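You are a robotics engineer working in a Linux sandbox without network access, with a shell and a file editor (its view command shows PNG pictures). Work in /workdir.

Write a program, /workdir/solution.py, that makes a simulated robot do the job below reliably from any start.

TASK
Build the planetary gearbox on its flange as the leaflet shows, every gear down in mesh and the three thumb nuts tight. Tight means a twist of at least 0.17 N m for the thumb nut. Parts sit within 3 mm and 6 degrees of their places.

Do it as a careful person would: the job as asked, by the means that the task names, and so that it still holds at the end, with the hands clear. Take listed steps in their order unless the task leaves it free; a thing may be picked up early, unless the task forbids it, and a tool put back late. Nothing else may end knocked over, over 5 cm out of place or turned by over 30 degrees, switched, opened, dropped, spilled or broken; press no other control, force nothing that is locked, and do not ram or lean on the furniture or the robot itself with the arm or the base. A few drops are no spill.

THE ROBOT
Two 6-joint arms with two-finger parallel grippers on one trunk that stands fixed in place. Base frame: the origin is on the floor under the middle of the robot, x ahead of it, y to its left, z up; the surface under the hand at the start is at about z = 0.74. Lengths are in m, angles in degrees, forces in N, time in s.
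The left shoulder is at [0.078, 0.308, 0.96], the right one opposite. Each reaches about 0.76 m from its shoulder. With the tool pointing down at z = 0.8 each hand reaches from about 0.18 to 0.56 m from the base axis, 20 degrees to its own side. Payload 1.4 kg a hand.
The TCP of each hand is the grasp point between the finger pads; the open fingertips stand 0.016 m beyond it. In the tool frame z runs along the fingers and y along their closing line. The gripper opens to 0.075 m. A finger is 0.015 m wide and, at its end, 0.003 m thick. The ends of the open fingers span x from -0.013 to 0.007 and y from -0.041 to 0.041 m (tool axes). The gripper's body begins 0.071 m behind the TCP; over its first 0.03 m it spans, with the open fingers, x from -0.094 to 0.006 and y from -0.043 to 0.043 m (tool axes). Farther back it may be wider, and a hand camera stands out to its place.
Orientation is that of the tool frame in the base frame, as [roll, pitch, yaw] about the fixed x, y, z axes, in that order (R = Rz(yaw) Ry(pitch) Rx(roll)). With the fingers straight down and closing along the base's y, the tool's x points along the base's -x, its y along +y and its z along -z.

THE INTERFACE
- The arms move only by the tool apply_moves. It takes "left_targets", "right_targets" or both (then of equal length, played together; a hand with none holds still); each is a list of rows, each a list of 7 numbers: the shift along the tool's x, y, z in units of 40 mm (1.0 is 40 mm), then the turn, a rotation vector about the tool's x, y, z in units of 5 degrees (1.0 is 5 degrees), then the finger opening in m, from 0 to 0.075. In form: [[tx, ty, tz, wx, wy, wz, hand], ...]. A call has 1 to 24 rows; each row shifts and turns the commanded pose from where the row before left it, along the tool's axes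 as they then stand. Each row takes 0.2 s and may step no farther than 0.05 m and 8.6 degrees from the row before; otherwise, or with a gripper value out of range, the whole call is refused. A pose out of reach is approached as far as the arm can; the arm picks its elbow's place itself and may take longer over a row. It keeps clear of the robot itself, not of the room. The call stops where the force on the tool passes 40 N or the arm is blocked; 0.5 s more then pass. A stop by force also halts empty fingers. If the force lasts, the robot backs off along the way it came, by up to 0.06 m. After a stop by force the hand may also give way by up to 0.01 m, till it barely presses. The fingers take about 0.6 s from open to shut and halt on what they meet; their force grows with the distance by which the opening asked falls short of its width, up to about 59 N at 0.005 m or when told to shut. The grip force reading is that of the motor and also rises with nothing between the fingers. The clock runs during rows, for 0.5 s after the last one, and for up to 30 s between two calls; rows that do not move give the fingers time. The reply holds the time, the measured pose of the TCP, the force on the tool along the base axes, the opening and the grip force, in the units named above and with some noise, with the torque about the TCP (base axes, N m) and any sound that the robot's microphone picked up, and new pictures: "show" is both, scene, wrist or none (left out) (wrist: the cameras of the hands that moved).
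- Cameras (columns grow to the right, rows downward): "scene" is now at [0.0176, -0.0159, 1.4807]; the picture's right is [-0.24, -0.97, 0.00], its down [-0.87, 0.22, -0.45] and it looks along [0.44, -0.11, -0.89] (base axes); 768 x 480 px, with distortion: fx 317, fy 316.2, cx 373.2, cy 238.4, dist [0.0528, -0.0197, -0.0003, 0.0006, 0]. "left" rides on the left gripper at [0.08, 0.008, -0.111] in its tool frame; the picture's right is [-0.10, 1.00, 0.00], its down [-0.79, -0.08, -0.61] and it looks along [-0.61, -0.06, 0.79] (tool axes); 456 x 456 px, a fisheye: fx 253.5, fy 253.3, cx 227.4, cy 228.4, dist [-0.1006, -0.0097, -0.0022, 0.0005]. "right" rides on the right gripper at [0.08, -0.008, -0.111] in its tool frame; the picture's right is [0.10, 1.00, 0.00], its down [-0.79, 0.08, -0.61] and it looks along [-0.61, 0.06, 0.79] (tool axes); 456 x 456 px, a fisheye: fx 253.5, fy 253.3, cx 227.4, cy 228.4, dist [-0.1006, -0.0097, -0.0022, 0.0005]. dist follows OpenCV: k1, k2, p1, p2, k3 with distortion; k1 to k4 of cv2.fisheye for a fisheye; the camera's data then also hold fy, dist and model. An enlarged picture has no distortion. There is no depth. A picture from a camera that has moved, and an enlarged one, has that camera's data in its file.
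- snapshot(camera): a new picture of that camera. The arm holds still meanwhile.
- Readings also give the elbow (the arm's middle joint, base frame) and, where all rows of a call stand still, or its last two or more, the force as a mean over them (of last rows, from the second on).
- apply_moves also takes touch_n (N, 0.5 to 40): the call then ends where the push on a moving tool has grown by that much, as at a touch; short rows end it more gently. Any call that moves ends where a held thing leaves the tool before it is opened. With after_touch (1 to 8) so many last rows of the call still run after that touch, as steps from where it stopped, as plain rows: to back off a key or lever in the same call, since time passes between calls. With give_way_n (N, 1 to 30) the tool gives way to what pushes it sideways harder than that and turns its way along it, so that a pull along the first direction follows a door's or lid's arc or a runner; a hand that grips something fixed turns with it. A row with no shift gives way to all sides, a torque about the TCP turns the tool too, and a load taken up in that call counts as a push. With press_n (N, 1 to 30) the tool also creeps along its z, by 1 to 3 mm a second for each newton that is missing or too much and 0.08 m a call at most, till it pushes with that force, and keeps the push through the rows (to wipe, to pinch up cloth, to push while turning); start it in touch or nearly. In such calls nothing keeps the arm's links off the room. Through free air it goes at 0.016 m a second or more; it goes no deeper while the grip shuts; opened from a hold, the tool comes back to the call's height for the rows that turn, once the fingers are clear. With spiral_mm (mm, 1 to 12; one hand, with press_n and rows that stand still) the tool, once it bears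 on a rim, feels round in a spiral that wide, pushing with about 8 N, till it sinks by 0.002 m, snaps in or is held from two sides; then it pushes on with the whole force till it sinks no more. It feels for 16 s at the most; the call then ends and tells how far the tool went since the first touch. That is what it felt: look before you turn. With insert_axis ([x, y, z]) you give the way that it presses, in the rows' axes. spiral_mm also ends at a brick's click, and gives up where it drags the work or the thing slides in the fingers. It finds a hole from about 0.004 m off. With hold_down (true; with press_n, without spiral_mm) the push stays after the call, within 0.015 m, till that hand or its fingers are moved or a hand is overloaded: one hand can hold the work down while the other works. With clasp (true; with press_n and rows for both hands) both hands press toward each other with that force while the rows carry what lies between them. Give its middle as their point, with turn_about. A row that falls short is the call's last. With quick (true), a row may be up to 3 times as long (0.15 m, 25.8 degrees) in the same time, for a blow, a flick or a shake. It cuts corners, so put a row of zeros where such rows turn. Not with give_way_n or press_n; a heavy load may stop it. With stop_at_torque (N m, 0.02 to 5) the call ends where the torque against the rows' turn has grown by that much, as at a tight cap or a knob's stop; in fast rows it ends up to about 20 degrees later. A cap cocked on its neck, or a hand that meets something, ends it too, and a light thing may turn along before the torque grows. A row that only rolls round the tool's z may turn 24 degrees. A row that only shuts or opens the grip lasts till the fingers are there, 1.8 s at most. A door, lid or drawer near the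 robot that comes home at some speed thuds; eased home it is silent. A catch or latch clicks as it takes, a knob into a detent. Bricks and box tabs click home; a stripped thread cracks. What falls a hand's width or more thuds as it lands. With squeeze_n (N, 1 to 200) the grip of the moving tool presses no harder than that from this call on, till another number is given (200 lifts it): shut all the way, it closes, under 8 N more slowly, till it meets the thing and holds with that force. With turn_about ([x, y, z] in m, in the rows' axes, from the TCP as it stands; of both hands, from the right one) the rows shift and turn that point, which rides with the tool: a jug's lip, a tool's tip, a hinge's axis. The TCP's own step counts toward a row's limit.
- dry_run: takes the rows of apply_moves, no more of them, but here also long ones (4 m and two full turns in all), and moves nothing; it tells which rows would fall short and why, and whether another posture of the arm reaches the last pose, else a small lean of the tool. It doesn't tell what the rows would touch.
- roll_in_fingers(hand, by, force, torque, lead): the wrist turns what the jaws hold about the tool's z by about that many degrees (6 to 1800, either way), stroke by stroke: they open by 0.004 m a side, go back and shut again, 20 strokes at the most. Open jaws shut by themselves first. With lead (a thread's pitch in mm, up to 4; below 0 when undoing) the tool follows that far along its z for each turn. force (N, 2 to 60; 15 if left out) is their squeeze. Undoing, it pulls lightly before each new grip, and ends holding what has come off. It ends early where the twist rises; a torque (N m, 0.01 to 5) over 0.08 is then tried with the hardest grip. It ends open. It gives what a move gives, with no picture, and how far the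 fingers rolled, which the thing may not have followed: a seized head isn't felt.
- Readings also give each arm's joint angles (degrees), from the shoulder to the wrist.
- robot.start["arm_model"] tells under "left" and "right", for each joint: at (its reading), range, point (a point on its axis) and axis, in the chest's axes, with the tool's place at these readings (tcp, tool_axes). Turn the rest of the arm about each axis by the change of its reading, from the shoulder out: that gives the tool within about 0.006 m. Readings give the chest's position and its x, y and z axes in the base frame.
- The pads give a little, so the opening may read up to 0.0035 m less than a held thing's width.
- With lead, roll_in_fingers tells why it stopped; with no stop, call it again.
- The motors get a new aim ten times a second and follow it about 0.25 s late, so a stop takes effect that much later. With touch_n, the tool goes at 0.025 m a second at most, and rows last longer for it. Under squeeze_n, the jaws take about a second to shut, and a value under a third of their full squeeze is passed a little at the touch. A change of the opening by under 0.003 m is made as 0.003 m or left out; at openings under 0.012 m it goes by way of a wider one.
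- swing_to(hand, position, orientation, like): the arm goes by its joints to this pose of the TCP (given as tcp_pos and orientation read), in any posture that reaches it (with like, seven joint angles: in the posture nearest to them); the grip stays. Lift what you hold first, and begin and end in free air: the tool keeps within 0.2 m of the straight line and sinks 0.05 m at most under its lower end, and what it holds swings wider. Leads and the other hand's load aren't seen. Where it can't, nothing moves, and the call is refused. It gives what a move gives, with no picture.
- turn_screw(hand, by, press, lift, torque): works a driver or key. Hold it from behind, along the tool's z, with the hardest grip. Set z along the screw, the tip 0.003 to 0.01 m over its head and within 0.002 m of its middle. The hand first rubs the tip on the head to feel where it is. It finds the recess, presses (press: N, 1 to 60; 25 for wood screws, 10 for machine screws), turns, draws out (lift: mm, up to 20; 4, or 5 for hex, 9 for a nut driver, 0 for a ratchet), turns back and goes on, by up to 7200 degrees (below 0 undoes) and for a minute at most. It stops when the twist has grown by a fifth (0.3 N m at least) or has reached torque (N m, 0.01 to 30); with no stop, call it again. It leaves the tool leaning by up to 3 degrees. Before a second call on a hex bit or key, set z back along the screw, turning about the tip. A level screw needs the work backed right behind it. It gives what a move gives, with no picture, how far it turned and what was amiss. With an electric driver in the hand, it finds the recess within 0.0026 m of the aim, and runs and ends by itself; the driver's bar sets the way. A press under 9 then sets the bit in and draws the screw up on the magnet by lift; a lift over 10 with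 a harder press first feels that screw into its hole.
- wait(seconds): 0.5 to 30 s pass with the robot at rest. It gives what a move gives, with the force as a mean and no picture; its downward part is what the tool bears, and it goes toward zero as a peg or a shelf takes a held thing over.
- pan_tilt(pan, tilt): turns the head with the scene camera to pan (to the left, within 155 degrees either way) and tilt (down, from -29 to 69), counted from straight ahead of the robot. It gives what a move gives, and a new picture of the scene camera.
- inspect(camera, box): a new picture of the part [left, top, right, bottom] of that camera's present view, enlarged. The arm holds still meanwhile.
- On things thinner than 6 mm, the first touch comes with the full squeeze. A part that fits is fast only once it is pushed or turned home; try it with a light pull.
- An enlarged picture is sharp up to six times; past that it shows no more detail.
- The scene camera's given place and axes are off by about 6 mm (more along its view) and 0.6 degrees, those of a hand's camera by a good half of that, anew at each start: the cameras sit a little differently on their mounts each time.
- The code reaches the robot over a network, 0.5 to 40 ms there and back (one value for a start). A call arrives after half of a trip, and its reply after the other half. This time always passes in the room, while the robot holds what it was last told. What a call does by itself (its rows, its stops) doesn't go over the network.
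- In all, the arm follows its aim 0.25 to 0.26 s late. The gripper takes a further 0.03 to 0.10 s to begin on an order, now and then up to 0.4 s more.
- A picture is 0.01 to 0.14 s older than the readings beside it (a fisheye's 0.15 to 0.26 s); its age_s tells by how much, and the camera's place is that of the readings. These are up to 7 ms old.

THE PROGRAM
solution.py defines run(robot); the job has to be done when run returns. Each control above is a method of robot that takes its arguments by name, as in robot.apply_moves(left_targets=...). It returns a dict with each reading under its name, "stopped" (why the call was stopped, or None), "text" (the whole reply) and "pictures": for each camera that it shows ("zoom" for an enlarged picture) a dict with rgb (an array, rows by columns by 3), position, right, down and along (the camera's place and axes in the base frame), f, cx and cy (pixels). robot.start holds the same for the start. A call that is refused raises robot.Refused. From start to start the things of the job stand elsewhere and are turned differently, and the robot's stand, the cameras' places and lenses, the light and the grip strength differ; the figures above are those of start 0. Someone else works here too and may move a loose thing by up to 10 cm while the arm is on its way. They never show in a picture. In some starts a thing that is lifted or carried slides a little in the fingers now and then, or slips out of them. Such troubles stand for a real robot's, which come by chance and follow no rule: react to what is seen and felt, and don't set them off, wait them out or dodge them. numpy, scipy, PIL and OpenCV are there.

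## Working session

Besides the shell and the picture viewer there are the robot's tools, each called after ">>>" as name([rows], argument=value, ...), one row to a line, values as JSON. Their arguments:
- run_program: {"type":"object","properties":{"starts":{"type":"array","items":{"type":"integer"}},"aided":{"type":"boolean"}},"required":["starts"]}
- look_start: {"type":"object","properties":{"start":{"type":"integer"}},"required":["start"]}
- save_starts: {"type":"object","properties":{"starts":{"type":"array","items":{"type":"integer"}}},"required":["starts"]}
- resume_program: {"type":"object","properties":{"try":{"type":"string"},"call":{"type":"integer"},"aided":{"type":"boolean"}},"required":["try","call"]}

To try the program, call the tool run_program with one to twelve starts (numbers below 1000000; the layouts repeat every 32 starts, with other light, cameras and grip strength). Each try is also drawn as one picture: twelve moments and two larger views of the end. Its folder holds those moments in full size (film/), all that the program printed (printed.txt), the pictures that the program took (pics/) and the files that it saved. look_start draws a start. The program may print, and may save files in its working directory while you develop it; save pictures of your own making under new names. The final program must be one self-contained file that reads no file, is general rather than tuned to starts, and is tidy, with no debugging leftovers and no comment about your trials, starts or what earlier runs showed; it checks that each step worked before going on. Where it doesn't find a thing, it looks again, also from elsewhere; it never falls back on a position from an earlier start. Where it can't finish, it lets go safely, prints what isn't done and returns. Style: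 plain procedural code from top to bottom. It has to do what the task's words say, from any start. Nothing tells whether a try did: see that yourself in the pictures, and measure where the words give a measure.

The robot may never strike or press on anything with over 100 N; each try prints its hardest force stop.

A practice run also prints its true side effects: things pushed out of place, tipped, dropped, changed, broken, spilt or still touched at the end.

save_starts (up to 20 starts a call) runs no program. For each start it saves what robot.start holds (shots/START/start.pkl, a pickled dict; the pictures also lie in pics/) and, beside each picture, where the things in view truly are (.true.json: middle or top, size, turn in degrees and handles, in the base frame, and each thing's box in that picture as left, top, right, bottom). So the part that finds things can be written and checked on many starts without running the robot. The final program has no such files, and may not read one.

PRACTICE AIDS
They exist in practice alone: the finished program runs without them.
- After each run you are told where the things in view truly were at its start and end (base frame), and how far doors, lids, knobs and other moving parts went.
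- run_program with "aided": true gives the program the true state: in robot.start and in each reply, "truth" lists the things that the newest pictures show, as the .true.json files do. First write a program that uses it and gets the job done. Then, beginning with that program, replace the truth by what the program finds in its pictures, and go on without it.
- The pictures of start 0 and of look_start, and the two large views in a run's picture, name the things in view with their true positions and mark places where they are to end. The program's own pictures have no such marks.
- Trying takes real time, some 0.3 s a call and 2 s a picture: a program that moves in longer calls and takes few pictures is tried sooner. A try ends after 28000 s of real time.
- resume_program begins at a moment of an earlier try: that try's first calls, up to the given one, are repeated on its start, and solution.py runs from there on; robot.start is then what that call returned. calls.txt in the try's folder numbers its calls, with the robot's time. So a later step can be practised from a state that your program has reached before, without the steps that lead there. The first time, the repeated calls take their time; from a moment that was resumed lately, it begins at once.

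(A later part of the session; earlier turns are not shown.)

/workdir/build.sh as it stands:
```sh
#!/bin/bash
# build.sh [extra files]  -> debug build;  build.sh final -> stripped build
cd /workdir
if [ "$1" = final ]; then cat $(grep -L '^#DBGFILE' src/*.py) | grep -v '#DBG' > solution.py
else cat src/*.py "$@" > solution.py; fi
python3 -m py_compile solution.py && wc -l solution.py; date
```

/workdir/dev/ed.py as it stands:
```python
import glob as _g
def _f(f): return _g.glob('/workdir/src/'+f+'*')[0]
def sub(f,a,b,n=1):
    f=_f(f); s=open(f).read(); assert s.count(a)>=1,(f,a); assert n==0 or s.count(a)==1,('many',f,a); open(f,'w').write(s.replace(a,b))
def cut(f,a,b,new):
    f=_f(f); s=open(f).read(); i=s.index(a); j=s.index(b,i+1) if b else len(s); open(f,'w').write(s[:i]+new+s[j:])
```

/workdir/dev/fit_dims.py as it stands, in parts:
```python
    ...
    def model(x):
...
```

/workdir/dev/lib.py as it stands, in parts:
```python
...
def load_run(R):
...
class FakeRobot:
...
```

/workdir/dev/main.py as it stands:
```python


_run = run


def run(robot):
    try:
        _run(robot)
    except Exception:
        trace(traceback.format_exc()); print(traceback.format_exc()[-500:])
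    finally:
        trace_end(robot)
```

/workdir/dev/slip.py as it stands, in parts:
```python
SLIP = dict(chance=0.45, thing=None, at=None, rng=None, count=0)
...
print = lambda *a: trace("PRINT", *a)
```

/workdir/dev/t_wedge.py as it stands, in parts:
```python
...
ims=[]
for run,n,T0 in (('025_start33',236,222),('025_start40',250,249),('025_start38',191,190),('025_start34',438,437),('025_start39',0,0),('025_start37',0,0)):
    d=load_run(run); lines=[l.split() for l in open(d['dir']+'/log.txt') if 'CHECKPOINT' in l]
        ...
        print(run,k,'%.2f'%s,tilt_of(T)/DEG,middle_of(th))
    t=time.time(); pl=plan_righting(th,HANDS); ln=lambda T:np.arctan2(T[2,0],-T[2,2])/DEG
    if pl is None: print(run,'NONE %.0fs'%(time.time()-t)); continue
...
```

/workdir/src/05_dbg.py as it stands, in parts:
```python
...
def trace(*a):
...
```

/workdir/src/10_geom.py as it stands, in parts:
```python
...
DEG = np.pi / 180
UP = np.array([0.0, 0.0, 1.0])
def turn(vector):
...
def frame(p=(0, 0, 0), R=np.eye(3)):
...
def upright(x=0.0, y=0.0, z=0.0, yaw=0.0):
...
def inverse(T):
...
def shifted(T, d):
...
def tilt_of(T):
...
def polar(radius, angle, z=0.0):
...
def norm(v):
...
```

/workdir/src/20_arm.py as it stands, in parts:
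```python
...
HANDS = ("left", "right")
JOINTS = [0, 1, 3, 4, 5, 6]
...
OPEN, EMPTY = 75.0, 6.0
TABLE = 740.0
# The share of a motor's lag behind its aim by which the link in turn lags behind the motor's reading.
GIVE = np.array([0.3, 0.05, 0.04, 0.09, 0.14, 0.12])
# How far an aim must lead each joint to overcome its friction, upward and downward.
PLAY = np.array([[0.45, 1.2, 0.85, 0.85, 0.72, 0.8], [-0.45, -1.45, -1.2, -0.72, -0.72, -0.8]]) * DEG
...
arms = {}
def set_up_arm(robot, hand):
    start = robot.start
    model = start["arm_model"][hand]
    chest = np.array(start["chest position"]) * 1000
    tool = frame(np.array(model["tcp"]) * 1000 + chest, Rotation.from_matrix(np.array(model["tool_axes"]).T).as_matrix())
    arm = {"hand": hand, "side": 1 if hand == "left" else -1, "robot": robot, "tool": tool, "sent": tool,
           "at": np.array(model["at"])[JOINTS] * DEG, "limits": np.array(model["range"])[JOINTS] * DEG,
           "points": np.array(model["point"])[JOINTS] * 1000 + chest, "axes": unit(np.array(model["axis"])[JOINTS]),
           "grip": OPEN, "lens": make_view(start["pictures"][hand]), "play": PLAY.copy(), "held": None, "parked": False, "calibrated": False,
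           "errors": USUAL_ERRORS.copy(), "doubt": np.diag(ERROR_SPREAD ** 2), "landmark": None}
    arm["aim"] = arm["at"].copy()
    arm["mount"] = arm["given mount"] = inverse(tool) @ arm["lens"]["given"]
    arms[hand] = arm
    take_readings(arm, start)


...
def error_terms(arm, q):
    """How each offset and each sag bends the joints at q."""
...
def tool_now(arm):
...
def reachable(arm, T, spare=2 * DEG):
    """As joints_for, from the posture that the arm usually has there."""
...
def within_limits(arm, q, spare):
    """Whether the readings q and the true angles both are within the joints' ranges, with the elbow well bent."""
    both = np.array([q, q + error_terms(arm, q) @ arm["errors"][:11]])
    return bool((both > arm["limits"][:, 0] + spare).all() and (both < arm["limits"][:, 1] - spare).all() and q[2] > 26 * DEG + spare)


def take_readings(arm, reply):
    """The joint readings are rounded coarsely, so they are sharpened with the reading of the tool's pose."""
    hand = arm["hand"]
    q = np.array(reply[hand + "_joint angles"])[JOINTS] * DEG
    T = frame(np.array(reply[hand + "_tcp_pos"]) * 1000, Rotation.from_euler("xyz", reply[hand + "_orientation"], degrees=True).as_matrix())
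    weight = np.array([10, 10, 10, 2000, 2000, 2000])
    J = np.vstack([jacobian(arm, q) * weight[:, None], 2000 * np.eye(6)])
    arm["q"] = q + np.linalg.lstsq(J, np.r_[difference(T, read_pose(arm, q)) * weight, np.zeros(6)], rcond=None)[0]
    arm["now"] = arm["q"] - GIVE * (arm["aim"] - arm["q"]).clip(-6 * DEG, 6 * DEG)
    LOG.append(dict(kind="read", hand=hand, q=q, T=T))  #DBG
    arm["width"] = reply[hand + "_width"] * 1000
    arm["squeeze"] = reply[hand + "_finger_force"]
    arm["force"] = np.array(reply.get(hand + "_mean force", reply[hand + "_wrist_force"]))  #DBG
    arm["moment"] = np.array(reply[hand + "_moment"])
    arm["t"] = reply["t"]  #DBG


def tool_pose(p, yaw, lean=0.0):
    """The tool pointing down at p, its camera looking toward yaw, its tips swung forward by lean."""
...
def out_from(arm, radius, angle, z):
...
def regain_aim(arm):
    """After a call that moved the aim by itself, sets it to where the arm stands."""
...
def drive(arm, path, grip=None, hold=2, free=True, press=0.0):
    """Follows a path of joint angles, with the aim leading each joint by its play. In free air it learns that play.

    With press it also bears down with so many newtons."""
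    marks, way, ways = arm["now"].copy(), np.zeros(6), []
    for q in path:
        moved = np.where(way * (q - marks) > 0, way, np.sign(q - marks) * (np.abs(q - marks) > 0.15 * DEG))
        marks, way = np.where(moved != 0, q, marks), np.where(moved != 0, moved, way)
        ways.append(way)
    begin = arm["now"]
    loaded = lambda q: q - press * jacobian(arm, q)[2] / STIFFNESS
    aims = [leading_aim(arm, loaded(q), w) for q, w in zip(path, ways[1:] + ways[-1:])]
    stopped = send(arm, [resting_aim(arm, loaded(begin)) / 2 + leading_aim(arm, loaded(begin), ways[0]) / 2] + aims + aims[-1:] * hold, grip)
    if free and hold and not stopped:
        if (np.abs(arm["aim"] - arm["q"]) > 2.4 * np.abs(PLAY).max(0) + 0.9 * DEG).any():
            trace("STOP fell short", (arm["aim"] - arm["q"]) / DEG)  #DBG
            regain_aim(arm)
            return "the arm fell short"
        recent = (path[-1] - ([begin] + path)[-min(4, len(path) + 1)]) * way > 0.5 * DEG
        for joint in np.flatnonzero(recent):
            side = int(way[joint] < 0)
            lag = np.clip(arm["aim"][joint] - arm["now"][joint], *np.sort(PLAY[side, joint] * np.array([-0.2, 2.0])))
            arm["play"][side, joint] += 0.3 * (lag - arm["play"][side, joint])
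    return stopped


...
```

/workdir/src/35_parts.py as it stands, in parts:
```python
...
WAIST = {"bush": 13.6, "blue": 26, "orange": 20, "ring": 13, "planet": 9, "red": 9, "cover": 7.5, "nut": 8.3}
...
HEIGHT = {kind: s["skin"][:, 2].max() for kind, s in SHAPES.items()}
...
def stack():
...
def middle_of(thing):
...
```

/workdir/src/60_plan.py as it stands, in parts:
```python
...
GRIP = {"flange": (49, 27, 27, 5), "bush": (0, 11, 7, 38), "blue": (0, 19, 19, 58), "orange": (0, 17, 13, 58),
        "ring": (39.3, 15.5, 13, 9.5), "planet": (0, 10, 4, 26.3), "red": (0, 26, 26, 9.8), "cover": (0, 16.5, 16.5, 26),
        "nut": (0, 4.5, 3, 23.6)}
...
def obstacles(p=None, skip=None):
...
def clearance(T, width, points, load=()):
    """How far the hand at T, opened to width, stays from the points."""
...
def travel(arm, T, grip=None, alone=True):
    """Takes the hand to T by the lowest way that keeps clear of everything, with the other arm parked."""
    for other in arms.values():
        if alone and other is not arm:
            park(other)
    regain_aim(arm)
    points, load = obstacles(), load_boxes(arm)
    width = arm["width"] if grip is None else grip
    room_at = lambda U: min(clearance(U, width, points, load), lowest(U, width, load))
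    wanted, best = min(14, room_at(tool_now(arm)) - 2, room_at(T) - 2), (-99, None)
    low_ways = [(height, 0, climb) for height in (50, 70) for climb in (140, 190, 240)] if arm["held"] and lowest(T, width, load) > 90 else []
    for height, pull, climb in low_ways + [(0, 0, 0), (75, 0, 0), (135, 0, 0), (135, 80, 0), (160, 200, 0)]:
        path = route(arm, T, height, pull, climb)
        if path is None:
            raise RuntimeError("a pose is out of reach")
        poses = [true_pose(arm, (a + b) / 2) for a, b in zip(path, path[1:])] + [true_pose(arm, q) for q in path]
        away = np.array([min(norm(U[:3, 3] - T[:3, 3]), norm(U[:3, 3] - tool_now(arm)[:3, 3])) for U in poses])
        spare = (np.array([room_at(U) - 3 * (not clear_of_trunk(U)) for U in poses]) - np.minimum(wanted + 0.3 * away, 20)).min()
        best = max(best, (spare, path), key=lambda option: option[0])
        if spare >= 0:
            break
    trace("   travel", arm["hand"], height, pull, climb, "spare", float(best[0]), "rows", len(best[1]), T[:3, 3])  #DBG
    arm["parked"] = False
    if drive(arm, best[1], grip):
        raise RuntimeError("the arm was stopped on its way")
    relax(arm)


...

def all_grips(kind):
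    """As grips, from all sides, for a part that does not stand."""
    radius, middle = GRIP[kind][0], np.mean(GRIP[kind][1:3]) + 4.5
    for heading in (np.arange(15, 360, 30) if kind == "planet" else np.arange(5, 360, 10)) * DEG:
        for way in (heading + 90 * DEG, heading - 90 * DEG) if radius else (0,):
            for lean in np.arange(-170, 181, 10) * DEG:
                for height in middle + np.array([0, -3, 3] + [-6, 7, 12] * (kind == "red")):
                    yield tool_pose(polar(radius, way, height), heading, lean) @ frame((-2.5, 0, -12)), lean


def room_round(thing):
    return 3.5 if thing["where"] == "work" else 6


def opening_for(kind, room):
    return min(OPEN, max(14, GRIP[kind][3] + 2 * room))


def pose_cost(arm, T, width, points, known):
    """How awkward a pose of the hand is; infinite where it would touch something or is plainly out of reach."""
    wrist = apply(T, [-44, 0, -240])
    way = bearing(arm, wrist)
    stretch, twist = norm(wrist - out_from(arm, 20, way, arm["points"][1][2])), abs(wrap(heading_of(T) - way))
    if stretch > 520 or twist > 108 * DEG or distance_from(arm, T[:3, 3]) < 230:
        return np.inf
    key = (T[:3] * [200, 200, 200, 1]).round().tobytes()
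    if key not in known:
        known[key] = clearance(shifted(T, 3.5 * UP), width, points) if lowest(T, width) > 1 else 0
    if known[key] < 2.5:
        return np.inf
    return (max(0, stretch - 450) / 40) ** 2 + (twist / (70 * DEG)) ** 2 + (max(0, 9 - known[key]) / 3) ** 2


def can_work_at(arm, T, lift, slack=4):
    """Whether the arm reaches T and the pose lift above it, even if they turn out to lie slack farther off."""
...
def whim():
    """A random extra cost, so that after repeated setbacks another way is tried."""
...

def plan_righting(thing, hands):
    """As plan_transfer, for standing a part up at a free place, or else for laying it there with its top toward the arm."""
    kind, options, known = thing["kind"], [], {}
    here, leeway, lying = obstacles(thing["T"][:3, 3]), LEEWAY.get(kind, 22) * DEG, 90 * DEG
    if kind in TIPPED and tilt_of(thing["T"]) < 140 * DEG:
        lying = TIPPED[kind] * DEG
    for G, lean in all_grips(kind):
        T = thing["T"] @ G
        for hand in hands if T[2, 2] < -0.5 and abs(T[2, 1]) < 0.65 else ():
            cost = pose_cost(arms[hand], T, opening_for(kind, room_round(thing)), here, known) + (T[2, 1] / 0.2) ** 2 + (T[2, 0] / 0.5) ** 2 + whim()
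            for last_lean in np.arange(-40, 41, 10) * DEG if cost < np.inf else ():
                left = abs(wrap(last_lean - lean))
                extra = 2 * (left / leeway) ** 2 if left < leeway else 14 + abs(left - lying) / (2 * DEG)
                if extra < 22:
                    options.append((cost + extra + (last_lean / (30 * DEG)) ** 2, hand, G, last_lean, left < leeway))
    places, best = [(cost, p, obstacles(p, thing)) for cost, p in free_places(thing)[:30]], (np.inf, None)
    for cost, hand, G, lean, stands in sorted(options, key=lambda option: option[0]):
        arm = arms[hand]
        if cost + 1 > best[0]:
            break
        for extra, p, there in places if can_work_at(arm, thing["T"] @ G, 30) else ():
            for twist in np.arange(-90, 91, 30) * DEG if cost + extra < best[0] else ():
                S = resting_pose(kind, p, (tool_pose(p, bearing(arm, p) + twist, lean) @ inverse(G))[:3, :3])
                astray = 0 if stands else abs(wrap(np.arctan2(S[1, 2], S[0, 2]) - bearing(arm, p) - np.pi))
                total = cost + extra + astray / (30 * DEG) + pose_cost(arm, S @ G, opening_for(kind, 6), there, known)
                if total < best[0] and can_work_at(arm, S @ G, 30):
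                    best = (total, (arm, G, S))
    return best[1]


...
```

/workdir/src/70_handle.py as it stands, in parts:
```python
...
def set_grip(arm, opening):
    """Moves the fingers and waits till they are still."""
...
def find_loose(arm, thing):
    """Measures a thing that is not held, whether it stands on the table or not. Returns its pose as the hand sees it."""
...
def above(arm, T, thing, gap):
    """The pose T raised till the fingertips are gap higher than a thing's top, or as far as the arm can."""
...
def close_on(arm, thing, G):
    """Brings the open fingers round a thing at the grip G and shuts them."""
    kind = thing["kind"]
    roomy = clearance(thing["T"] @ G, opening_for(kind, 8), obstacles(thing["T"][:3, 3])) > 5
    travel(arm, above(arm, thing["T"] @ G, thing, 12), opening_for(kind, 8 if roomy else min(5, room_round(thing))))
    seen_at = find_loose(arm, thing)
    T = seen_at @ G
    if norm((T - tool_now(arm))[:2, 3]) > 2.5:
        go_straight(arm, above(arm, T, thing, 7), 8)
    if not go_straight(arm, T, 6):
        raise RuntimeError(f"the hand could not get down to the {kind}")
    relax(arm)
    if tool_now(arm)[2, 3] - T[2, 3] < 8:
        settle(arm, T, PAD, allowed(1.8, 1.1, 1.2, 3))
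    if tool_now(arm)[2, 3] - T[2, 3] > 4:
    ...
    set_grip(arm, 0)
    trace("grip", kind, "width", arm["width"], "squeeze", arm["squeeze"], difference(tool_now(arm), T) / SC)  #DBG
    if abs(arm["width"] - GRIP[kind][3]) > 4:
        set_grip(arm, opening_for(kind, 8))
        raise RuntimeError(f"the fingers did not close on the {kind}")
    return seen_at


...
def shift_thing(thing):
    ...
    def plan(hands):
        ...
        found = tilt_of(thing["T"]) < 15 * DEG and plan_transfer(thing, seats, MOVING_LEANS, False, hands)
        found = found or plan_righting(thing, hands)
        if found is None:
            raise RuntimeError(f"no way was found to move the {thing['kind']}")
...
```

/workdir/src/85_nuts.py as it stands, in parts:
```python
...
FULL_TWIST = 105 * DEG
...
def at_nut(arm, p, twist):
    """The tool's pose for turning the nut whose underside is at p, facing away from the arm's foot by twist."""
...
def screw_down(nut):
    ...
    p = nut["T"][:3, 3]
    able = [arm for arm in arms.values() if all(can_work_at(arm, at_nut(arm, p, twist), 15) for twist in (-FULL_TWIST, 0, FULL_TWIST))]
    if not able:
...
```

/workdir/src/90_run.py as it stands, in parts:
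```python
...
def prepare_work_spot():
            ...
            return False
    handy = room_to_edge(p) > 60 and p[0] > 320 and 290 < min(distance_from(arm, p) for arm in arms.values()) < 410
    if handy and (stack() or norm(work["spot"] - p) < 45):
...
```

```bash
cd /workdir; cat > /tmp/e.py <<'E'
exec(open('/workdir/dev/ed.py').read())
cut('60','def all_grips','def pose_cost','''def all_grips(kind):
    """As grips, from all sides, for a part that does not stand. A planet can also be taken by its ends."""
    radius, middle, behind = GRIP[kind][0], np.mean(GRIP[kind][1:3]) + 4.5, frame((-2.5, 0, -12))
    for heading in (np.arange(15, 360, 30) if kind == "planet" else np.arange(5, 360, 10)) * DEG:
        for way in (heading + 90 * DEG, heading - 90 * DEG) if radius else (0,):
            for lean in np.arange(-170, 181, 10) * DEG:
                for height in middle + np.array([0, -3, 3] + [-6, 7, 12] * (kind == "red")):
                    yield tool_pose(polar(radius, way, height), heading, lean) @ behind
        for side in (1, -1) if kind == "planet" else ():
            yield upright(z=WAIST[kind], yaw=heading) @ frame(R=turn((side * 90 * DEG, 0, 0))) @ behind


def room_round(thing):
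    return 6 if thing["where"] != "work" else 3.5 if tilt_of(thing["T"]) < 15 * DEG else 2.5


def width_at(kind, G):
    return HEIGHT[kind] if abs(G[2, 1]) > 0.9 else GRIP[kind][3]


def opening_for(kind, room, G=np.eye(4)):
    return min(OPEN, max(14, width_at(kind, G) + 2 * room))


''')
sub('60','def pose_cost(arm, T, width, points, known):','def pose_cost(arm, T, width, points, known, least=2.5):')
sub('60','if known[key] < 2.5:','if known[key] < least:')
cut('60','    for G, lean in all_grips(kind):','    places, best =','''    for G in all_grips(kind):
        T, width, least = thing["T"] @ G, opening_for(kind, room_round(thing), G), 0.8 if thing["where"] == "work" else 2.5
        for hand in hands if T[2, 2] < -0.5 and abs(T[2, 1]) < 0.65 else ():
            cost = pose_cost(arms[hand], T, width, here, known, least) + (T[2, 1] / 0.2) ** 2 + (T[2, 0] / 0.5) ** 2 + whim()
            for lean in np.arange(-40, 41, 10) * DEG if cost < np.inf else ():
                left = tilt_of(tool_pose(UP, 0, lean) @ inverse(G))
                extra = 2 * (left / leeway) ** 2 if left < leeway else 14 + abs(left - lying) / (2 * DEG)
                if extra < 22:
                    options.append((cost + extra + (lean / (30 * DEG)) ** 2, hand, G, lean, left < leeway))
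''')
sub('60','in places if can_work_at(arm, thing["T"] @ G, 30) else ():','in places if can_work_at(arm, thing["T"] @ G, 12, 2) else ():')
sub('70','''    roomy = clearance(thing["T"] @ G, opening_for(kind, 8), obstacles(thing["T"][:3, 3])) > 5
    travel(arm, above(arm, thing["T"] @ G, thing, 12), opening_for(kind, 8 if roomy else min(5, room_round(thing))))''',
'''    roomy = clearance(thing["T"] @ G, opening_for(kind, 8, G), obstacles(thing["T"][:3, 3])) > 5
    opening = opening_for(kind, 8 if roomy else min(5, room_round(thing)), G)
    travel(arm, above(arm, thing["T"] @ G, thing, 12), opening)''')
sub('70','''    if abs(arm["width"] - GRIP[kind][3]) > 4:
        set_grip(arm, opening_for(kind, 8))''','''    if abs(arm["width"] - width_at(kind, G)) > 4:
        set_grip(arm, max(opening, min(OPEN, arm["width"] + 6)))''')
sub('70','''    seen_at = find_loose(arm, thing)
    T = seen_at @ G
''','''    tilt = tilt_of(thing["T"])
    seen_at = find_loose(arm, thing)
    if abs(tilt_of(seen_at) - tilt) > 20 * DEG:
        raise RuntimeError(f"the {kind} lies otherwise than it seemed")
    T = seen_at @ G
''')
E
python3 /tmp/e.py; python3 dev/t_wedge.py; python3 dev/t_right.py 025_start35 1
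```

```text
025_start33 planet 0.73 90.3800058791181 [420.08 126.3  789.7 ]
025_start33 l r409 lean -30 side -5 clear 0.0 -> r314 lean 40 tilt 20 (0s)
025_start40 planet 0.74 89.9925412025049 [373.17  42.58 788.99]
025_start40 NONE 0s
025_start38 red 0.67 58.27206324042784 [364.37  74.2  829.54]
025_start38 r r503 lean -28 side -2 clear 2.1 -> r370 lean 20 tilt 10 (1s)
025_start34 red 0.77 105.7751715307999 [316.46 -19.9  750.94]
025_start34 r r399 lean -26 side 2 clear 2.5 -> r379 lean -10 tilt 90 (1s)
025_start39 NONE 0s
025_start37 l r318 lean 24 side -1 clear 6.1 -> r363 lean -20 tilt 0 (0s)
blue 44 l r376 lean -24 -> r382 lean 20 tilt 0 (0s)
blue 44 l r345 lean 1 -> r382 lean -40 tilt 0 (0s)
orange 46 r r330 lean 26 -> r335 lean -20 tilt 0 (0s)
planet 90 r r368 lean 30 -> r368 lean -40 tilt 20 (0s)
planet 90 l r257 lean -40 -> r303 lean 40 tilt 10 (0s)
nut 90 r r413 lean -40 -> r301 lean 40 tilt 10 (0s)
nut 180 r r290 lean -40 -> r303 lean 40 tilt 100 (1s) | r r303 lean 40 -> r333 lean -40 tilt 20 (0s)
nut 180 r r407 lean -40 -> r335 lean 40 tilt 100 (1s) | r r335 lean -40 -> r333 lean 40 tilt 20 (0s)
red 90 l r273 lean 0 -> r395 lean -0 tilt 90 (1s) | l r395 lean -40 -> r385 lean 40 tilt 10 (1s)
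bush 66 l r499 lean -26 -> r304 lean 30 tilt 10 (0s)
bush 180 l r496 lean -40 -> r307 lean 40 tilt 100 (1s) | l r307 lean -40 -> r310 lean 40 tilt 20 (0s)
ring 180 l r496 lean -40 -> r338 lean 40 tilt 100 (1s) | l r338 lean 30 -> r346 lean 40 tilt 90 (0s) | l r346 lean 50 -> r346 lean -30 tilt 10 (0s)
blue 180 l r361 lean -50 -> r321 lean 40 tilt 90 (1s) | l r321 lean -50 -> r323 lean 40 tilt 0 (0s)
cover 150 l r365 lean -36 -> r330 lean 40 tilt 90 (0s) | l r330 lean 50 -> r321 lean -30 tilt 10 (0s)
-20.0
```

```bash
cd /workdir; cat > /tmp/a.py <<'E'
s=open('/workdir/dev/t_wedge.py').read().split("    t=time.time(); pl=")[0].replace(",('025_start38',191,190),('025_start34',438,437)","").replace(",('025_start39',0,0),('025_start37',0,0)","")
s+='''
    pts=obstacles(th['T'][:3,3]); res=[]
    print(th['where'],[(t['kind'],middle_of(t)) for t in things if norm(middle_of(t)-middle_of(th))<70])
    for G in all_grips(k):
        T=th['T']@G; w=opening_for(k,room_round(th),G)
        if T[2,2]<-0.5 and abs(T[2,1])<0.65:
            U=shifted(T,3.5*UP); near=min(pts,key=lambda p:clearance(U,w,p[None])) if abs(G[2,1])>.9 else 0
            res.append((clearance(U,w,pts),clearance(T,w,pts),w,np.arctan2(T[2,0],-T[2,2])/DEG,np.arcsin(T[2,1])/DEG,[round(pose_cost(a,T,w,pts,{},0.8),1) for a in arms.values()],near))
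    for r in sorted(res,key=lambda r:-r[0])[:5]+sorted([r for r in res if r[2]<25],key=lambda r:-r[0])[:4]: print(np.array(r[:5]),r[5:])
'''
exec(s)
E
python3 /tmp/a.py
```

```text
025_start33 planet 0.73 90.3800058791181 [420.08 126.3  789.7 ]
work [('flange', array([428.2 , 134.74, 791.5 ])), ('bush', array([428.06, 134.8 , 759.2 ])), ('blue', array([428.33, 135.12, 769.  ])), ('ring', array([428.32, 134.67, 773.  ])), ('planet', array([441.17, 114.84, 785.  ])), ('planet', array([439.47, 156.38, 785.  ])), ('planet', array([420.08, 126.3 , 789.7 ]))]
[  1.98   2.    31.3  -20.38  -5.32] ([np.float64(5.5), inf], 0)
[  1.98   1.66  31.3  -20.38  -5.32] ([np.float64(5.5), inf], 0)
[  1.86   1.07  31.3  -29.62   5.32] ([inf, inf], 0)
[  1.86   1.08  31.3  -29.62   5.32] ([inf, inf], 0)
[  1.85   0.82  31.3  -10.38  -5.32] ([np.float64(5.7), inf], 0)
[  0.     0.    23.   -54.68  -0.38] ([inf, inf], array([406.49, 130.76, 790.12]))
[  0.     0.    23.   -24.68  -0.38] ([inf, inf], array([406.49, 130.76, 790.12]))
[ 0.    0.   23.    5.32 -0.38] ([inf, inf], array([408.35, 134.31, 790.12]))
[ 0.    0.   23.   35.32 -0.38] ([inf, inf], array([408.35, 134.31, 790.12]))
025_start40 planet 0.74 89.9925412025049 [373.17  42.58 788.99]
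work [('flange', array([361.96,  62.63, 791.5 ])), ('bush', array([361.93,  63.1 , 759.2 ])), ('blue', array([362.22,  63.46, 769.  ])), ('ring', array([362. ,  62.7, 773. ])), ('planet', array([347.09,  44.83, 785.  ])), ('planet', array([353.64,  85.88, 785.  ])), ('planet', array([373.17,  42.58, 788.99]))]
[  0.72   0.    31.3  -19.99  27.17] ([inf, inf], 0)
[  0.67   0.    31.3  -40.01 -27.17] ([inf, inf], 0)
[  0.61   0.    31.3  -29.99  27.17] ([inf, inf], 0)
[ 0.58  0.   31.3  -9.99 27.17] ([inf, inf], 0)
[  0.57   0.    31.3  -30.01 -27.17] ([inf, inf], 0)
[  0.47   0.    23.   -32.83  -0.01] ([inf, inf], array([358.75,  38.02, 794.  ]))
[  0.     0.    23.   -57.17   0.01] ([inf, inf], array([372.58,  12.24, 818.36]))
[  0.     0.    23.   -27.17   0.01] ([inf, inf], array([372.58,  12.24, 830.03]))
[ 0.    0.   23.    2.83  0.01] ([inf, inf], array([358.75,  38.02, 794.  ]))
```

```bash
cd /workdir; cat > /tmp/e.py <<'E'
exec(open('/workdir/dev/ed.py').read())
sub('60','''def pose_cost(arm, T, width, points, known, least=2.5):
    """How awkward a pose of the hand is; infinite where it would touch something or is plainly out of reach."""''',
'''def pose_cost(arm, T, width, points, known, brush=0):
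    """How awkward a pose of the hand is; infinite where it is plainly out of reach, or would touch something before the last brush mm."""''')
sub('60','clearance(shifted(T, 3.5 * UP), width, points)','clearance(shifted(T, (3.5 + brush) * UP), width, points)')
sub('60','if known[key] < least:','if known[key] < (0.8 if brush else 2.5):')
sub('60','def plan_righting(thing, hands):','def plan_righting(thing, hands, brush):')
sub('60','''T, width, least = thing["T"] @ G, opening_for(kind, room_round(thing), G), 0.8 if thing["where"] == "work" else 2.5''','''T, width = thing["T"] @ G, opening_for(kind, room_round(thing), G)''')
sub('60','here, known, least) +','here, known, brush) +')
sub('70','''        found = found or plan_righting(thing, hands)
''','''        for brush in (0, 1, 5, 9):
            found = found or plan_righting(thing, hands, brush)
''')
E
python3 /tmp/e.py; sed -i 's/pl=plan_righting(th,HANDS)/pl=next((p for b in (0,1,5,9) for p in [plan_righting(th,HANDS,b)] if p and not print("   brush",b)),None)/' dev/t_wedge.py; sed -i 's/plan_righting(th,HANDS)/plan_righting(th,HANDS,0)/' dev/t_right.py; python3 dev/t_wedge.py; python3 dev/t_survey.py 025_start4 2>&1 | cut -c1-200
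```

```text
025_start33 planet 0.73 90.3800058791181 [420.08 126.3  789.7 ]
   brush 1
025_start33 l r409 lean -30 side -5 clear 0.0 -> r314 lean 40 tilt 20 (1s)
025_start40 planet 0.74 89.9925412025049 [373.17  42.58 788.99]
   brush 1
025_start40 l r407 lean -33 side -0 clear 0.0 -> r384 lean 10 tilt 90 (1s)
025_start38 red 0.67 58.27206324042784 [364.37  74.2  829.54]
   brush 0
025_start38 r r503 lean -28 side -2 clear 2.1 -> r370 lean 20 tilt 10 (2s)
025_start34 red 0.77 105.7751715307999 [316.46 -19.9  750.94]
   brush 0
025_start34 r r399 lean -26 side 2 clear 2.5 -> r379 lean -10 tilt 90 (1s)
   brush 1
025_start39 l r611 lean -45 side -1 clear 0.0 -> r548 lean -40 tilt 50 (1s)
   brush 0
025_start37 l r318 lean 24 side -1 clear 6.1 -> r363 lean -20 tilt 0 (0s)
025_start40 True 5s missing {} lift 2.5 err [-3.01 -9.68] spread 7.0
     cover 0 [.89] ring 0 [.92 .93] blue 0 [.95] blue 44.00 [] orange 0 [.38 .92] orange 44.00 [] red 0 [.85] planet 0 [.74 .72 .77 .73 .71 .72] bush 0 [.88] nut 0 [.91 .94 .96] holder 0 [.86]
025_start41 True 5s missing {} lift 12.8 err [4.62 8.26] spread 6.8
     cover 0 [.89] ring 0 [.92 .93] blue 0 [.53 .37] blue 44.00 [.87] orange 0 [.91] orange 44.00 [] red 0 [.89] planet 0 [.7 .71 .71 .7 .69 .71] bush 0 [.91] nut 0 [.91 .94 .94] holder 0 [.88]
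025_start42 True 5s missing {} lift -24.0 err [ 8.59 -2.26] spread 6.3
     cover 0 [.84] ring 0 [.92 .92] blue 0 [.95] blue 44.00 [] orange 0 [.43 .92] orange 44.00 [] red 0 [.84] planet 0 [.72 .73 .74 .77 .73 .72] bush 0 [.88] nut 0 [.93 .91 .96] holder 0 [.8]
025_start43 True 5s missing {} lift 0.7 err [-9.93  9.44] spread 6.8
     cover 0 [.86] ring 0 [.91 .93] blue 0 [.94] blue 44.00 [] orange 0 [.41 .89] orange 44.00 [] red 0 [.83] planet 0 [.73 .73 .69 .66 .7 .7 ] bush 0 [.91] nut 0 [.93 .92 .91] holder 0 [.84]
```

```bash
cd /workdir; cat > dev/setbacks.py <<'E'
import sys,glob,re,collections
c=collections.defaultdict(list)
for R in sorted(glob.glob('/workdir/runs/%s_start*'%sys.argv[1]),key=lambda r:int(r.split('start')[1])):
    slip=False; L=open(R+'/log.txt').read().splitlines(); built=0; drops=0; real=0
    for l in L:
        if 'SLIPPED' in l: slip=True; drops+=1
        elif 'held thing left' in l and not slip: slip=True; real+=1
        if 'CHECKPOINT' in l: built=int(l.split()[-1])
        if 'SETBACK' in l:
            if not slip:
                m=re.match(r"\s*([\d.]+) p(\d+)\s+SETBACK (.*) \[(.*)\]",l); fs=[x for x in m[4].replace("'","").split(', ') if x not in('run','do_next_piece','lose')]
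                c[m[3]+' @'+'>'.join(fs[-3:])].append('%s:%s'%(R.split('start')[1],m[1].split('.')[0]))
            slip=False
    print(R.split('start')[1],'t',L[-1].split()[0] if L[-1].strip() else '', 'built',built,'drops',drops,'real',real,[l.split('PRINT')[1][:50] for l in L if 'PRINT' in l and 'Setback' not in l], 'ERROR' if any('Error' in l and 'time limit' not in l for l in L) else '')
for k,v in sorted(c.items(),key=lambda kv:-len(kv[1])): print(len(v),k,' '.join(v[:7]))
E
python3 dev/setbacks.py 025
```

```text
32 t 1346.4 built 1 drops 6 real 0 [' Not done: build in the blue, build in the ring, b'] 
33 t 1495.4 built 5 drops 6 real 1 [' Not done: build in the planet, build in the orang'] 
34 t 2502.3 built 11 drops 16 real 2 [' Not done: build in the red, build in the cover, b'] 
35 t 1646.9 built 16 drops 11 real 0 [' The gearbox is built and its nuts are tight.'] 
36 t 504.4 built 1 drops 1 real 0 [' Not done: build in the blue, build in the ring, b'] 
37 t 569.0 built 1 drops 2 real 0 [' Not done: build in the blue, build in the ring, b'] 
38 t 1128.6 built 11 drops 3 real 0 [' Not done: build in the red, build in the cover, b'] 
39 t 530.8 built 1 drops 1 real 0 [' Not done: build in the blue, build in the ring, b'] 
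40 t 1234.3 built 5 drops 6 real 0 [' Not done: build in the planet, build in the orang'] 
41 t 1167.0 built 1 drops 7 real 0 [' Not done: build in the blue, build in the ring, b'] 
42 t 1774.8 built 6 drops 6 real 0 [' Not done: build in the orange, build in the ring,'] 
43 t 1366.4 built 16 drops 5 real 0 [' The gearbox is built and its nuts are tight.'] 
19 no way was found to move the planet @build_next>shift_thing>plan 33:1495 33:1495 33:1495 33:1495 33:1495 33:1495 33:1495
15 no way was found to move the red @build_next>shift_thing>plan 34:2488 34:2502 34:2502 34:2502 34:2502 34:2502 38:1128
11 the blue is not where it was @hunt>note_found>find_loose 36:426 36:434 36:441 36:449 36:456 36:463 36:471
10 no way was found to move the blue @build_next>shift_thing>plan 39:517 39:530 39:530 39:530 39:530 39:530 39:530
9 the arm was stopped on its way @build_next>look_first>travel 37:381 37:404 37:428 37:450 37:472 37:492 37:515
6 the arm was stopped on its way @hunt>look_from>travel 42:143 42:166 42:190 42:214 42:238 42:1118
5 the planet is not where it was @hunt>note_found>find_loose 34:1875 35:1051 35:1062 35:1072 40:784
5 the orange is not where it was @shift_thing>look_first>find_loose 42:1319 42:1441 42:1546 42:1657 42:1721
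4 the blue is not where it was @shift_thing>put_down>find_loose 32:856 32:1032 33:444 34:401
4 the blue is not where it was @shift_thing>look_first>find_loose 32:1210 41:710 41:949 41:1033
2 the arm was stopped on its way @calibrate>look_from>travel 39:40 40:103
2 the flange was not found @find_again>survey 42:19 42:19
2 the orange is not where it was @hunt>note_found>find_loose 42:1729 42:1750
1 the cover is not where it was @shift_thing>look_first>find_loose 32:118
1 the hand could not get down to the blue @shift_thing>take>close_on 32:1336
1 the fingers landed on something by the flange @prepare_work_spot>draw_flange>close_on 33:178
1 the planet is not where it was @shift_thing>look_first>find_loose 33:1467
1 the blue is not where it was @take>close_on>find_loose 34:562
1 the red is not where it was @shift_thing>look_first>find_loose 34:2446
1 the planet is not where it was @build_next>look_first>find_loose 35:1042
1 the hand could not get down to the work @build_next>fit_in>line_up 38:619
1 the work is out of reach @build_next>fit_in>line_up 39:305
1 the planet would not go in @build_next>fit_in 40:1097
1 no way was found to move the bush @build_next>shift_thing>plan 41:486
1 the hand could not get down to the flange @prepare_work_spot>draw_flange>close_on 42:450
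1 the orange is not where it was @take>close_on>find_loose 42:1161
1 the cover is not where it was @hunt>note_found>find_loose 43:151
1 the flange would not come nearer @prepare_work_spot 43:215
```

```bash
cd /workdir; grep -H -B1 "fell short" runs/02[345]_start*/log.txt | grep -v '^--' | sed 's/runs.//; s/.log.txt//' | cut -c1-140 | head -44; grep -h "STOP/SOUND" runs/02[345]_start*/log.txt | grep -v "held thing left" | cut -c1-200 | head
```

```text
023_start3- 799.8 p130    travel right 0 0 spare 20.75 rows 17 [ 566.85 -198.65  808.24]
023_start3: 805.2 p130 STOP fell short [-0.01  2.56 -3.5   0.6   0.64  0.53]
023_start9- 748.6 p126 SETBACK the planet is not where it was ['run', 'do_next_piece', 'build_next', 'take', 'close_on', 'find_loose', 'lose
023_start9: 752.3 p126 STOP fell short [ 0.04  2.72 -4.73  2.74 -0.    0.05]
025_start37- 377.7 p64     travel left 0 0 0 spare 19.07 rows 10 [375.08 358.66 842.26]
025_start37: 380.9 p64  STOP fell short [ 0.09  1.35 -0.76  2.68 -0.47  0.85]
025_start37- 381.6 p64  SETBACK the arm was stopped on its way ['run', 'do_next_piece', 'do_next_piece', 'build_next', 'look_first', 'travel
025_start37: 384.4 p64  STOP fell short [-0.12 -1.64 -0.79  4.09 -0.01  0.05]
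025_start37: 386.9 p64  STOP fell short [-0.04 -2.12 -0.3   2.8   0.01  0.06]
025_start37- 400.5 p71     travel left 0 0 0 spare 19.19 rows 10 [375.08 358.66 842.26]
025_start37: 403.7 p71  STOP fell short [ 0.01  1.01 -0.75  2.97 -0.61  0.55]
025_start37- 404.4 p71  SETBACK the arm was stopped on its way ['run', 'do_next_piece', 'do_next_piece', 'build_next', 'look_first', 'travel
025_start37: 407.2 p71  STOP fell short [-0.13 -1.8  -0.61  4.54 -0.03  0.05]
025_start37: 409.7 p71  STOP fell short [-0.11 -1.94 -0.4   3.16 -0.04 -0.01]
025_start37- 423.6 p78     travel left 0 0 0 spare 16.92 rows 14 [374.82 359.93 841.97]
025_start37: 427.6 p78  STOP fell short [ 0.09  1.06 -0.61  3.96 -0.72 -0.8 ]
025_start37- 428.4 p78  SETBACK the arm was stopped on its way ['run', 'do_next_piece', 'do_next_piece', 'build_next', 'look_first', 'travel
025_start37: 431.1 p78  STOP fell short [-0.03 -1.69 -0.75  4.05  0.    0.  ]
025_start37: 433.7 p78  STOP fell short [-0.11 -1.55 -0.73  2.68 -0.01 -0.  ]
025_start37- 446.6 p85     travel left 0 0 0 spare 3.53 rows 10 [376.17 357.3  841.86]
025_start37: 449.8 p85  STOP fell short [ 0.04  1.16 -0.94  5.02  0.55  0.78]
025_start37- 450.6 p85  SETBACK the arm was stopped on its way ['run', 'do_next_piece', 'do_next_piece', 'build_next', 'look_first', 'travel
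025_start37: 453.3 p85  STOP fell short [-0.03 -1.7  -0.83  4.33 -0.05  0.01]
025_start37: 455.8 p85  STOP fell short [-0.04 -1.89 -0.51  2.79 -0.1  -0.01]
025_start37- 468.4 p92     travel left 0 0 0 spare 15.05 rows 10 [375.29 358.26 842.24]
025_start37: 471.6 p92  STOP fell short [ 0.    1.2  -0.77  3.38 -0.51  0.55]
025_start37- 472.4 p92  SETBACK the arm was stopped on its way ['run', 'do_next_piece', 'do_next_piece', 'build_next', 'look_first', 'travel
025_start37: 474.9 p92  STOP fell short [-0.02 -1.79 -0.76  3.24  0.    0.09]
025_start37- 488.8 p99     travel left 0 0 0 spare 7.17 rows 10 [375.84 357.57 842.04]
025_start37: 492.0 p99  STOP fell short [-0.05  1.25 -0.87  4.45 -0.52  0.62]
025_start37- 492.8 p99  SETBACK the arm was stopped on its way ['run', 'do_next_piece', 'do_next_piece', 'build_next', 'look_first', 'travel
025_start37: 495.5 p99  STOP fell short [-0.1  -1.66 -0.87  4.03 -0.11 -0.02]
025_start37: 498.0 p99  STOP fell short [-0.13 -1.77 -0.7   2.68 -0.08 -0.01]
025_start37- 510.5 p106    travel left 0 0 0 spare 16.92 rows 14 [374.82 359.93 841.97]
025_start37: 514.5 p106 STOP fell short [ 0.19  1.29 -1.14  4.07 -0.57 -0.83]
025_start37- 515.3 p106 SETBACK the arm was stopped on its way ['run', 'do_next_piece', 'do_next_piece', 'build_next', 'look_first', 'travel
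025_start37: 518.0 p106 STOP fell short [-0.08 -1.85 -0.64  4.16 -0.11  0.02]
025_start37: 520.5 p106 STOP fell short [-0.08 -1.71 -0.33  2.78 -0.11  0.03]
025_start37- 533.5 p113    travel left 0 0 0 spare 15.02 rows 10 [375.29 358.26 842.24]
025_start37: 536.7 p113 STOP fell short [-0.01  1.06 -0.67  3.47 -0.59  0.65]
025_start37- 537.5 p113 SETBACK the arm was stopped on its way ['run', 'do_next_piece', 'do_next_piece', 'build_next', 'look_first', 'travel
025_start37: 540.0 p113 STOP fell short [-0.13 -1.89 -0.64  3.47 -0.12 -0.  ]
025_start37- 553.9 p120    travel left 0 0 0 spare 24.20 rows 11 [374.93 359.08 842.22]
025_start37: 557.3 p120 STOP fell short [-0.04  1.46 -1.38  3.42 -0.44 -0.7 ]
 230.7 p35  STOP/SOUND left stopped in row 1 (left hand): the force on the tool passed its limit at 41 N (the readings are from after the stop); the commanded pose is now the measured one []
 359.5 p76  STOP/SOUND left None [('heard', 'thud')]
```

```bash
cd /workdir; for s in 39 40 42; do grep -H -B1 "fell short" runs/025_start$s/log.txt | grep -v '^--' | sed 's/runs.//; s/.log.txt//' | cut -c1-140 | head -8; done; cat > /tmp/a.py <<'E'
exec(open('/workdir/dev/lib.py').read())
for s in (39,40,42):
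    d=load_run('025_start%d'%s)
    for l in [l for l in open(d['dir']+'/log.txt') if 'fell short' in l][:3]:
        t=float(l.split()[0]); e=[e for e in d['log'] if e.get('kind')=='move' and e['t']<=t+.01][-1]; pic=[p for p in d['pics'] if p['n']==int(l.split()[1][1:])][0]
        print(s,e['hand'],e['q']/DEG,e['path'][-1]/DEG,pic['errors'][e['hand']][:6]/DEG)
E
python3 /tmp/a.py
```

```text
025_start39-  36.7 p9      travel left 0 0 0 spare 103.98 rows 11 [433.37 -16.02 905.  ]
025_start39:  40.1 p9   STOP fell short [ 0.06  2.42 -3.42  2.07  0.51  0.65]
025_start39- 314.2 p55  hold bush sup 0.89 change [-0.09 -0.1  -0.09 -0.35  0.35 -0.  ] tilt 1.34
025_start39: 316.3 p55  STOP fell short [ 0.3   3.02  1.75 -3.31  1.62 -0.07]
025_start40-  99.7 p20     travel right 0 0 0 spare 60.84 rows 11 [414.64 -12.46 890.  ]
025_start40: 103.1 p20  STOP fell short [ 0.48  1.3  -0.64  2.63  0.47  0.55]
025_start42- 139.5 p79     travel right 0 0 0 spare 43.63 rows 8 [ 531.26 -279.01  900.  ]
025_start42: 142.3 p79  STOP fell short [ 0.1   0.88  0.09  3.38 -0.38 -0.56]
025_start42- 161.4 p100    travel right 0 0 0 spare 90.19 rows 15 [ 531.26 -279.01  900.  ]
025_start42: 166.0 p100 STOP fell short [ 0.18  1.17 -0.73  3.07 -0.11  0.75]
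025_start42- 185.4 p121    travel right 0 0 0 spare 90.19 rows 15 [ 531.26 -279.01  900.  ]
025_start42: 190.0 p121 STOP fell short [-0.06  1.59 -1.22  2.97 -0.06  0.53]
025_start42- 209.0 p142    travel right 0 0 0 spare 90.19 rows 15 [ 531.26 -279.01  900.  ]
025_start42: 213.5 p142 STOP fell short [-0.07  0.2   1.35  3.01 -0.08  0.43]
39 left [40.62 55.4  37.09 75.99 90.21  0.11] [40.68 57.82 33.67 78.06 90.72  0.76] [0. 0. 0. 0. 0. 0.]
39 left [ 39.37  37.38 100.42  45.54  87.82   1.48] [ 39.67  40.4  102.16  42.23  89.44   1.41] [ 0.57  0.29 -2.18 -2.66  1.67 -3.18]
40 right [40.32 61.26 31.18 82.11 90.13  1.76] [40.8  62.55 30.54 84.75 90.6   2.31] [-0.89 -0.35  0.    2.33  0.21 -0.89]
42 right [ 2.92 56.66 37.36 78.48 89.21 -0.48] [ 3.03 57.54 37.45 81.86 88.83 -1.05] [-1.26  0.55 -1.69  4.41  0.46  0.01]
42 right [ 3.59 56.37 38.18 78.79 88.94 -0.2 ] [ 3.77 57.54 37.45 81.86 88.83  0.55] [-1.29  0.69 -1.7   4.32  0.45 -0.11]
42 right [ 3.83 55.95 38.67 78.89 88.89  0.02] [ 3.77 57.54 37.45 81.86 88.83  0.55] [-1.29  0.69 -1.7   4.32  0.45 -0.11]
```

```bash
cd /workdir; cat > /tmp/e.py <<'E'
exec(open('/workdir/dev/ed.py').read())
cut('20','    both = np.array([q, q + error_terms','def take_readings','''    both, ranges = np.array([q, q + error_terms(arm, q) @ arm["errors"][:11]]), np.array([arm["stops"], arm["limits"]])
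    return bool((both > ranges[..., 0] + spare).all() and (both < ranges[..., 1] - spare).all() and q[2] > 26 * DEG + spare)


''')
sub('20','''    arm["aim"] = arm["at"].copy()
''','''    arm["aim"], arm["stops"] = arm["at"].copy(), arm["limits"].copy()
''')
sub('20','''"limits": np.array(model["range"])[JOINTS] * DEG,''','''"limits": (np.array(model["range"])[JOINTS] + [1, -1]) * DEG,''')
cut('20','        if (np.abs(arm["aim"] - arm["q"]) > 2.4','        recent =','''        lag = arm["aim"] - arm["q"]
        held_up = np.abs(lag) > 2.4 * np.abs(PLAY).max(0) + 0.9 * DEG
        if held_up.any():
            trace("STOP fell short", lag / DEG, arm["q"] / DEG)  #DBG
            at_stop = held_up[:, None] & (np.abs(arm["limits"] - arm["q"][:, None]) < 11 * DEG) & (np.outer(lag, [-1, 1]) > 0)
            arm["stops"] = np.where(at_stop, arm["q"][:, None], arm["stops"])
            regain_aim(arm)
            return FELL_SHORT
''')
sub('20','''            lag = np.clip(arm["aim"][joint] - arm["now"][joint], *np.sort(PLAY[side, joint] * np.array([-0.2, 2.0])))
            arm["play"][side, joint] += 0.3 * (lag - arm["play"][side, joint])''','''            play = np.clip(arm["aim"][joint] - arm["now"][joint], *np.sort(PLAY[side, joint] * np.array([-0.2, 2.0])))
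            arm["play"][side, joint] += 0.3 * (play - arm["play"][side, joint])''')
sub('20','''TABLE = 740.0
''','''TABLE = 740.0
FELL_SHORT = "the arm fell short"
''')
sub('60','''    if drive(arm, best[1], grip):
''','''    stopped = drive(arm, best[1], grip)
    if stopped and (stopped != FELL_SHORT or norm((tool_now(arm) - T)[:3, 3]) > 20):
''')
E
python3 /tmp/e.py; cat > /tmp/a.py <<'E'
exec(open('/workdir/dev/lib.py').read())
d=load_run('025_start37'); e=d['pics'][-1]
for off in (0,5):
    arms.clear()
    for h in HANDS: set_up_arm(FakeRobot(d['start']),h)
    a=arms['left']; a['errors'][3]=off*DEG; a['errors'][2]=-off/3*DEG
    for z,lean in ((770,0),(835,0),(885,0),(770,16),(835,8),(835,16),(770,36),(770,50)):
        print(off,z,lean,max(r for r in range(300,760,2) if can_work_at(a,tool_pose(out_from(a,r,-0.4,z),-0.4,lean*DEG),15)),max(r for r in range(300,760,2) if reachable(a,tool_pose(out_from(a,r,-0.4,z),-0.4,lean*DEG)) is not None),end=' | ')
    print(max(r for r in range(300,560,2) if all(can_work_at(a, at_nut(a, out_from(a,r,-0.4,832), tw), 15) for tw in (-FULL_TWIST,0,FULL_TWIST))))
E
python3 /tmp/a.py; grep -h SCREW runs/023_start*/log.txt | awk '{print $NF}' | tr '\n' ' '
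```

```text
0 770 0 478 484 | 0 835 0 466 474 | 0 885 0 438 456 | 0 770 16 546 552 | 0 835 8 498 506 | 0 835 16 532 542 | 0 770 36 630 636 | 0 770 50 682 686 | 458
5 770 0 478 486 | 5 835 0 466 474 | 5 885 0 438 456 | 5 770 16 546 554 | 5 835 8 498 508 | 5 835 16 534 542 | 5 770 36 630 636 | 5 770 50 682 688 | 458
371.68 357.74 434.97 387.49 430.52 347.12 415.89 332.41 396.04 354.66 411.49 331.64 339.17 403.14 327.80 360.93 335.59 416.24 369.85 386.98 450.20 
```

```bash
cd /workdir; cat > /tmp/e.py <<'E'
exec(open('/workdir/dev/ed.py').read())
sub('85','at_nut(arm, p, twist), 15)','at_nut(arm, p, twist), 8, 0)')
sub('90','for arm in arms.values()) < 410','for arm in arms.values()) < (410 if stack() else 400)')
E
python3 /tmp/e.py; cat > /tmp/x.py <<'E'

TIME_LIMIT = 2400
SLIP["chance"] = 0.36
SLIP_SEED = 1
E
./build.sh dev/slip.py /tmp/x.py dev/main.py
```

```text
2545 solution.py
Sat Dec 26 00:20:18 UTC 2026
```

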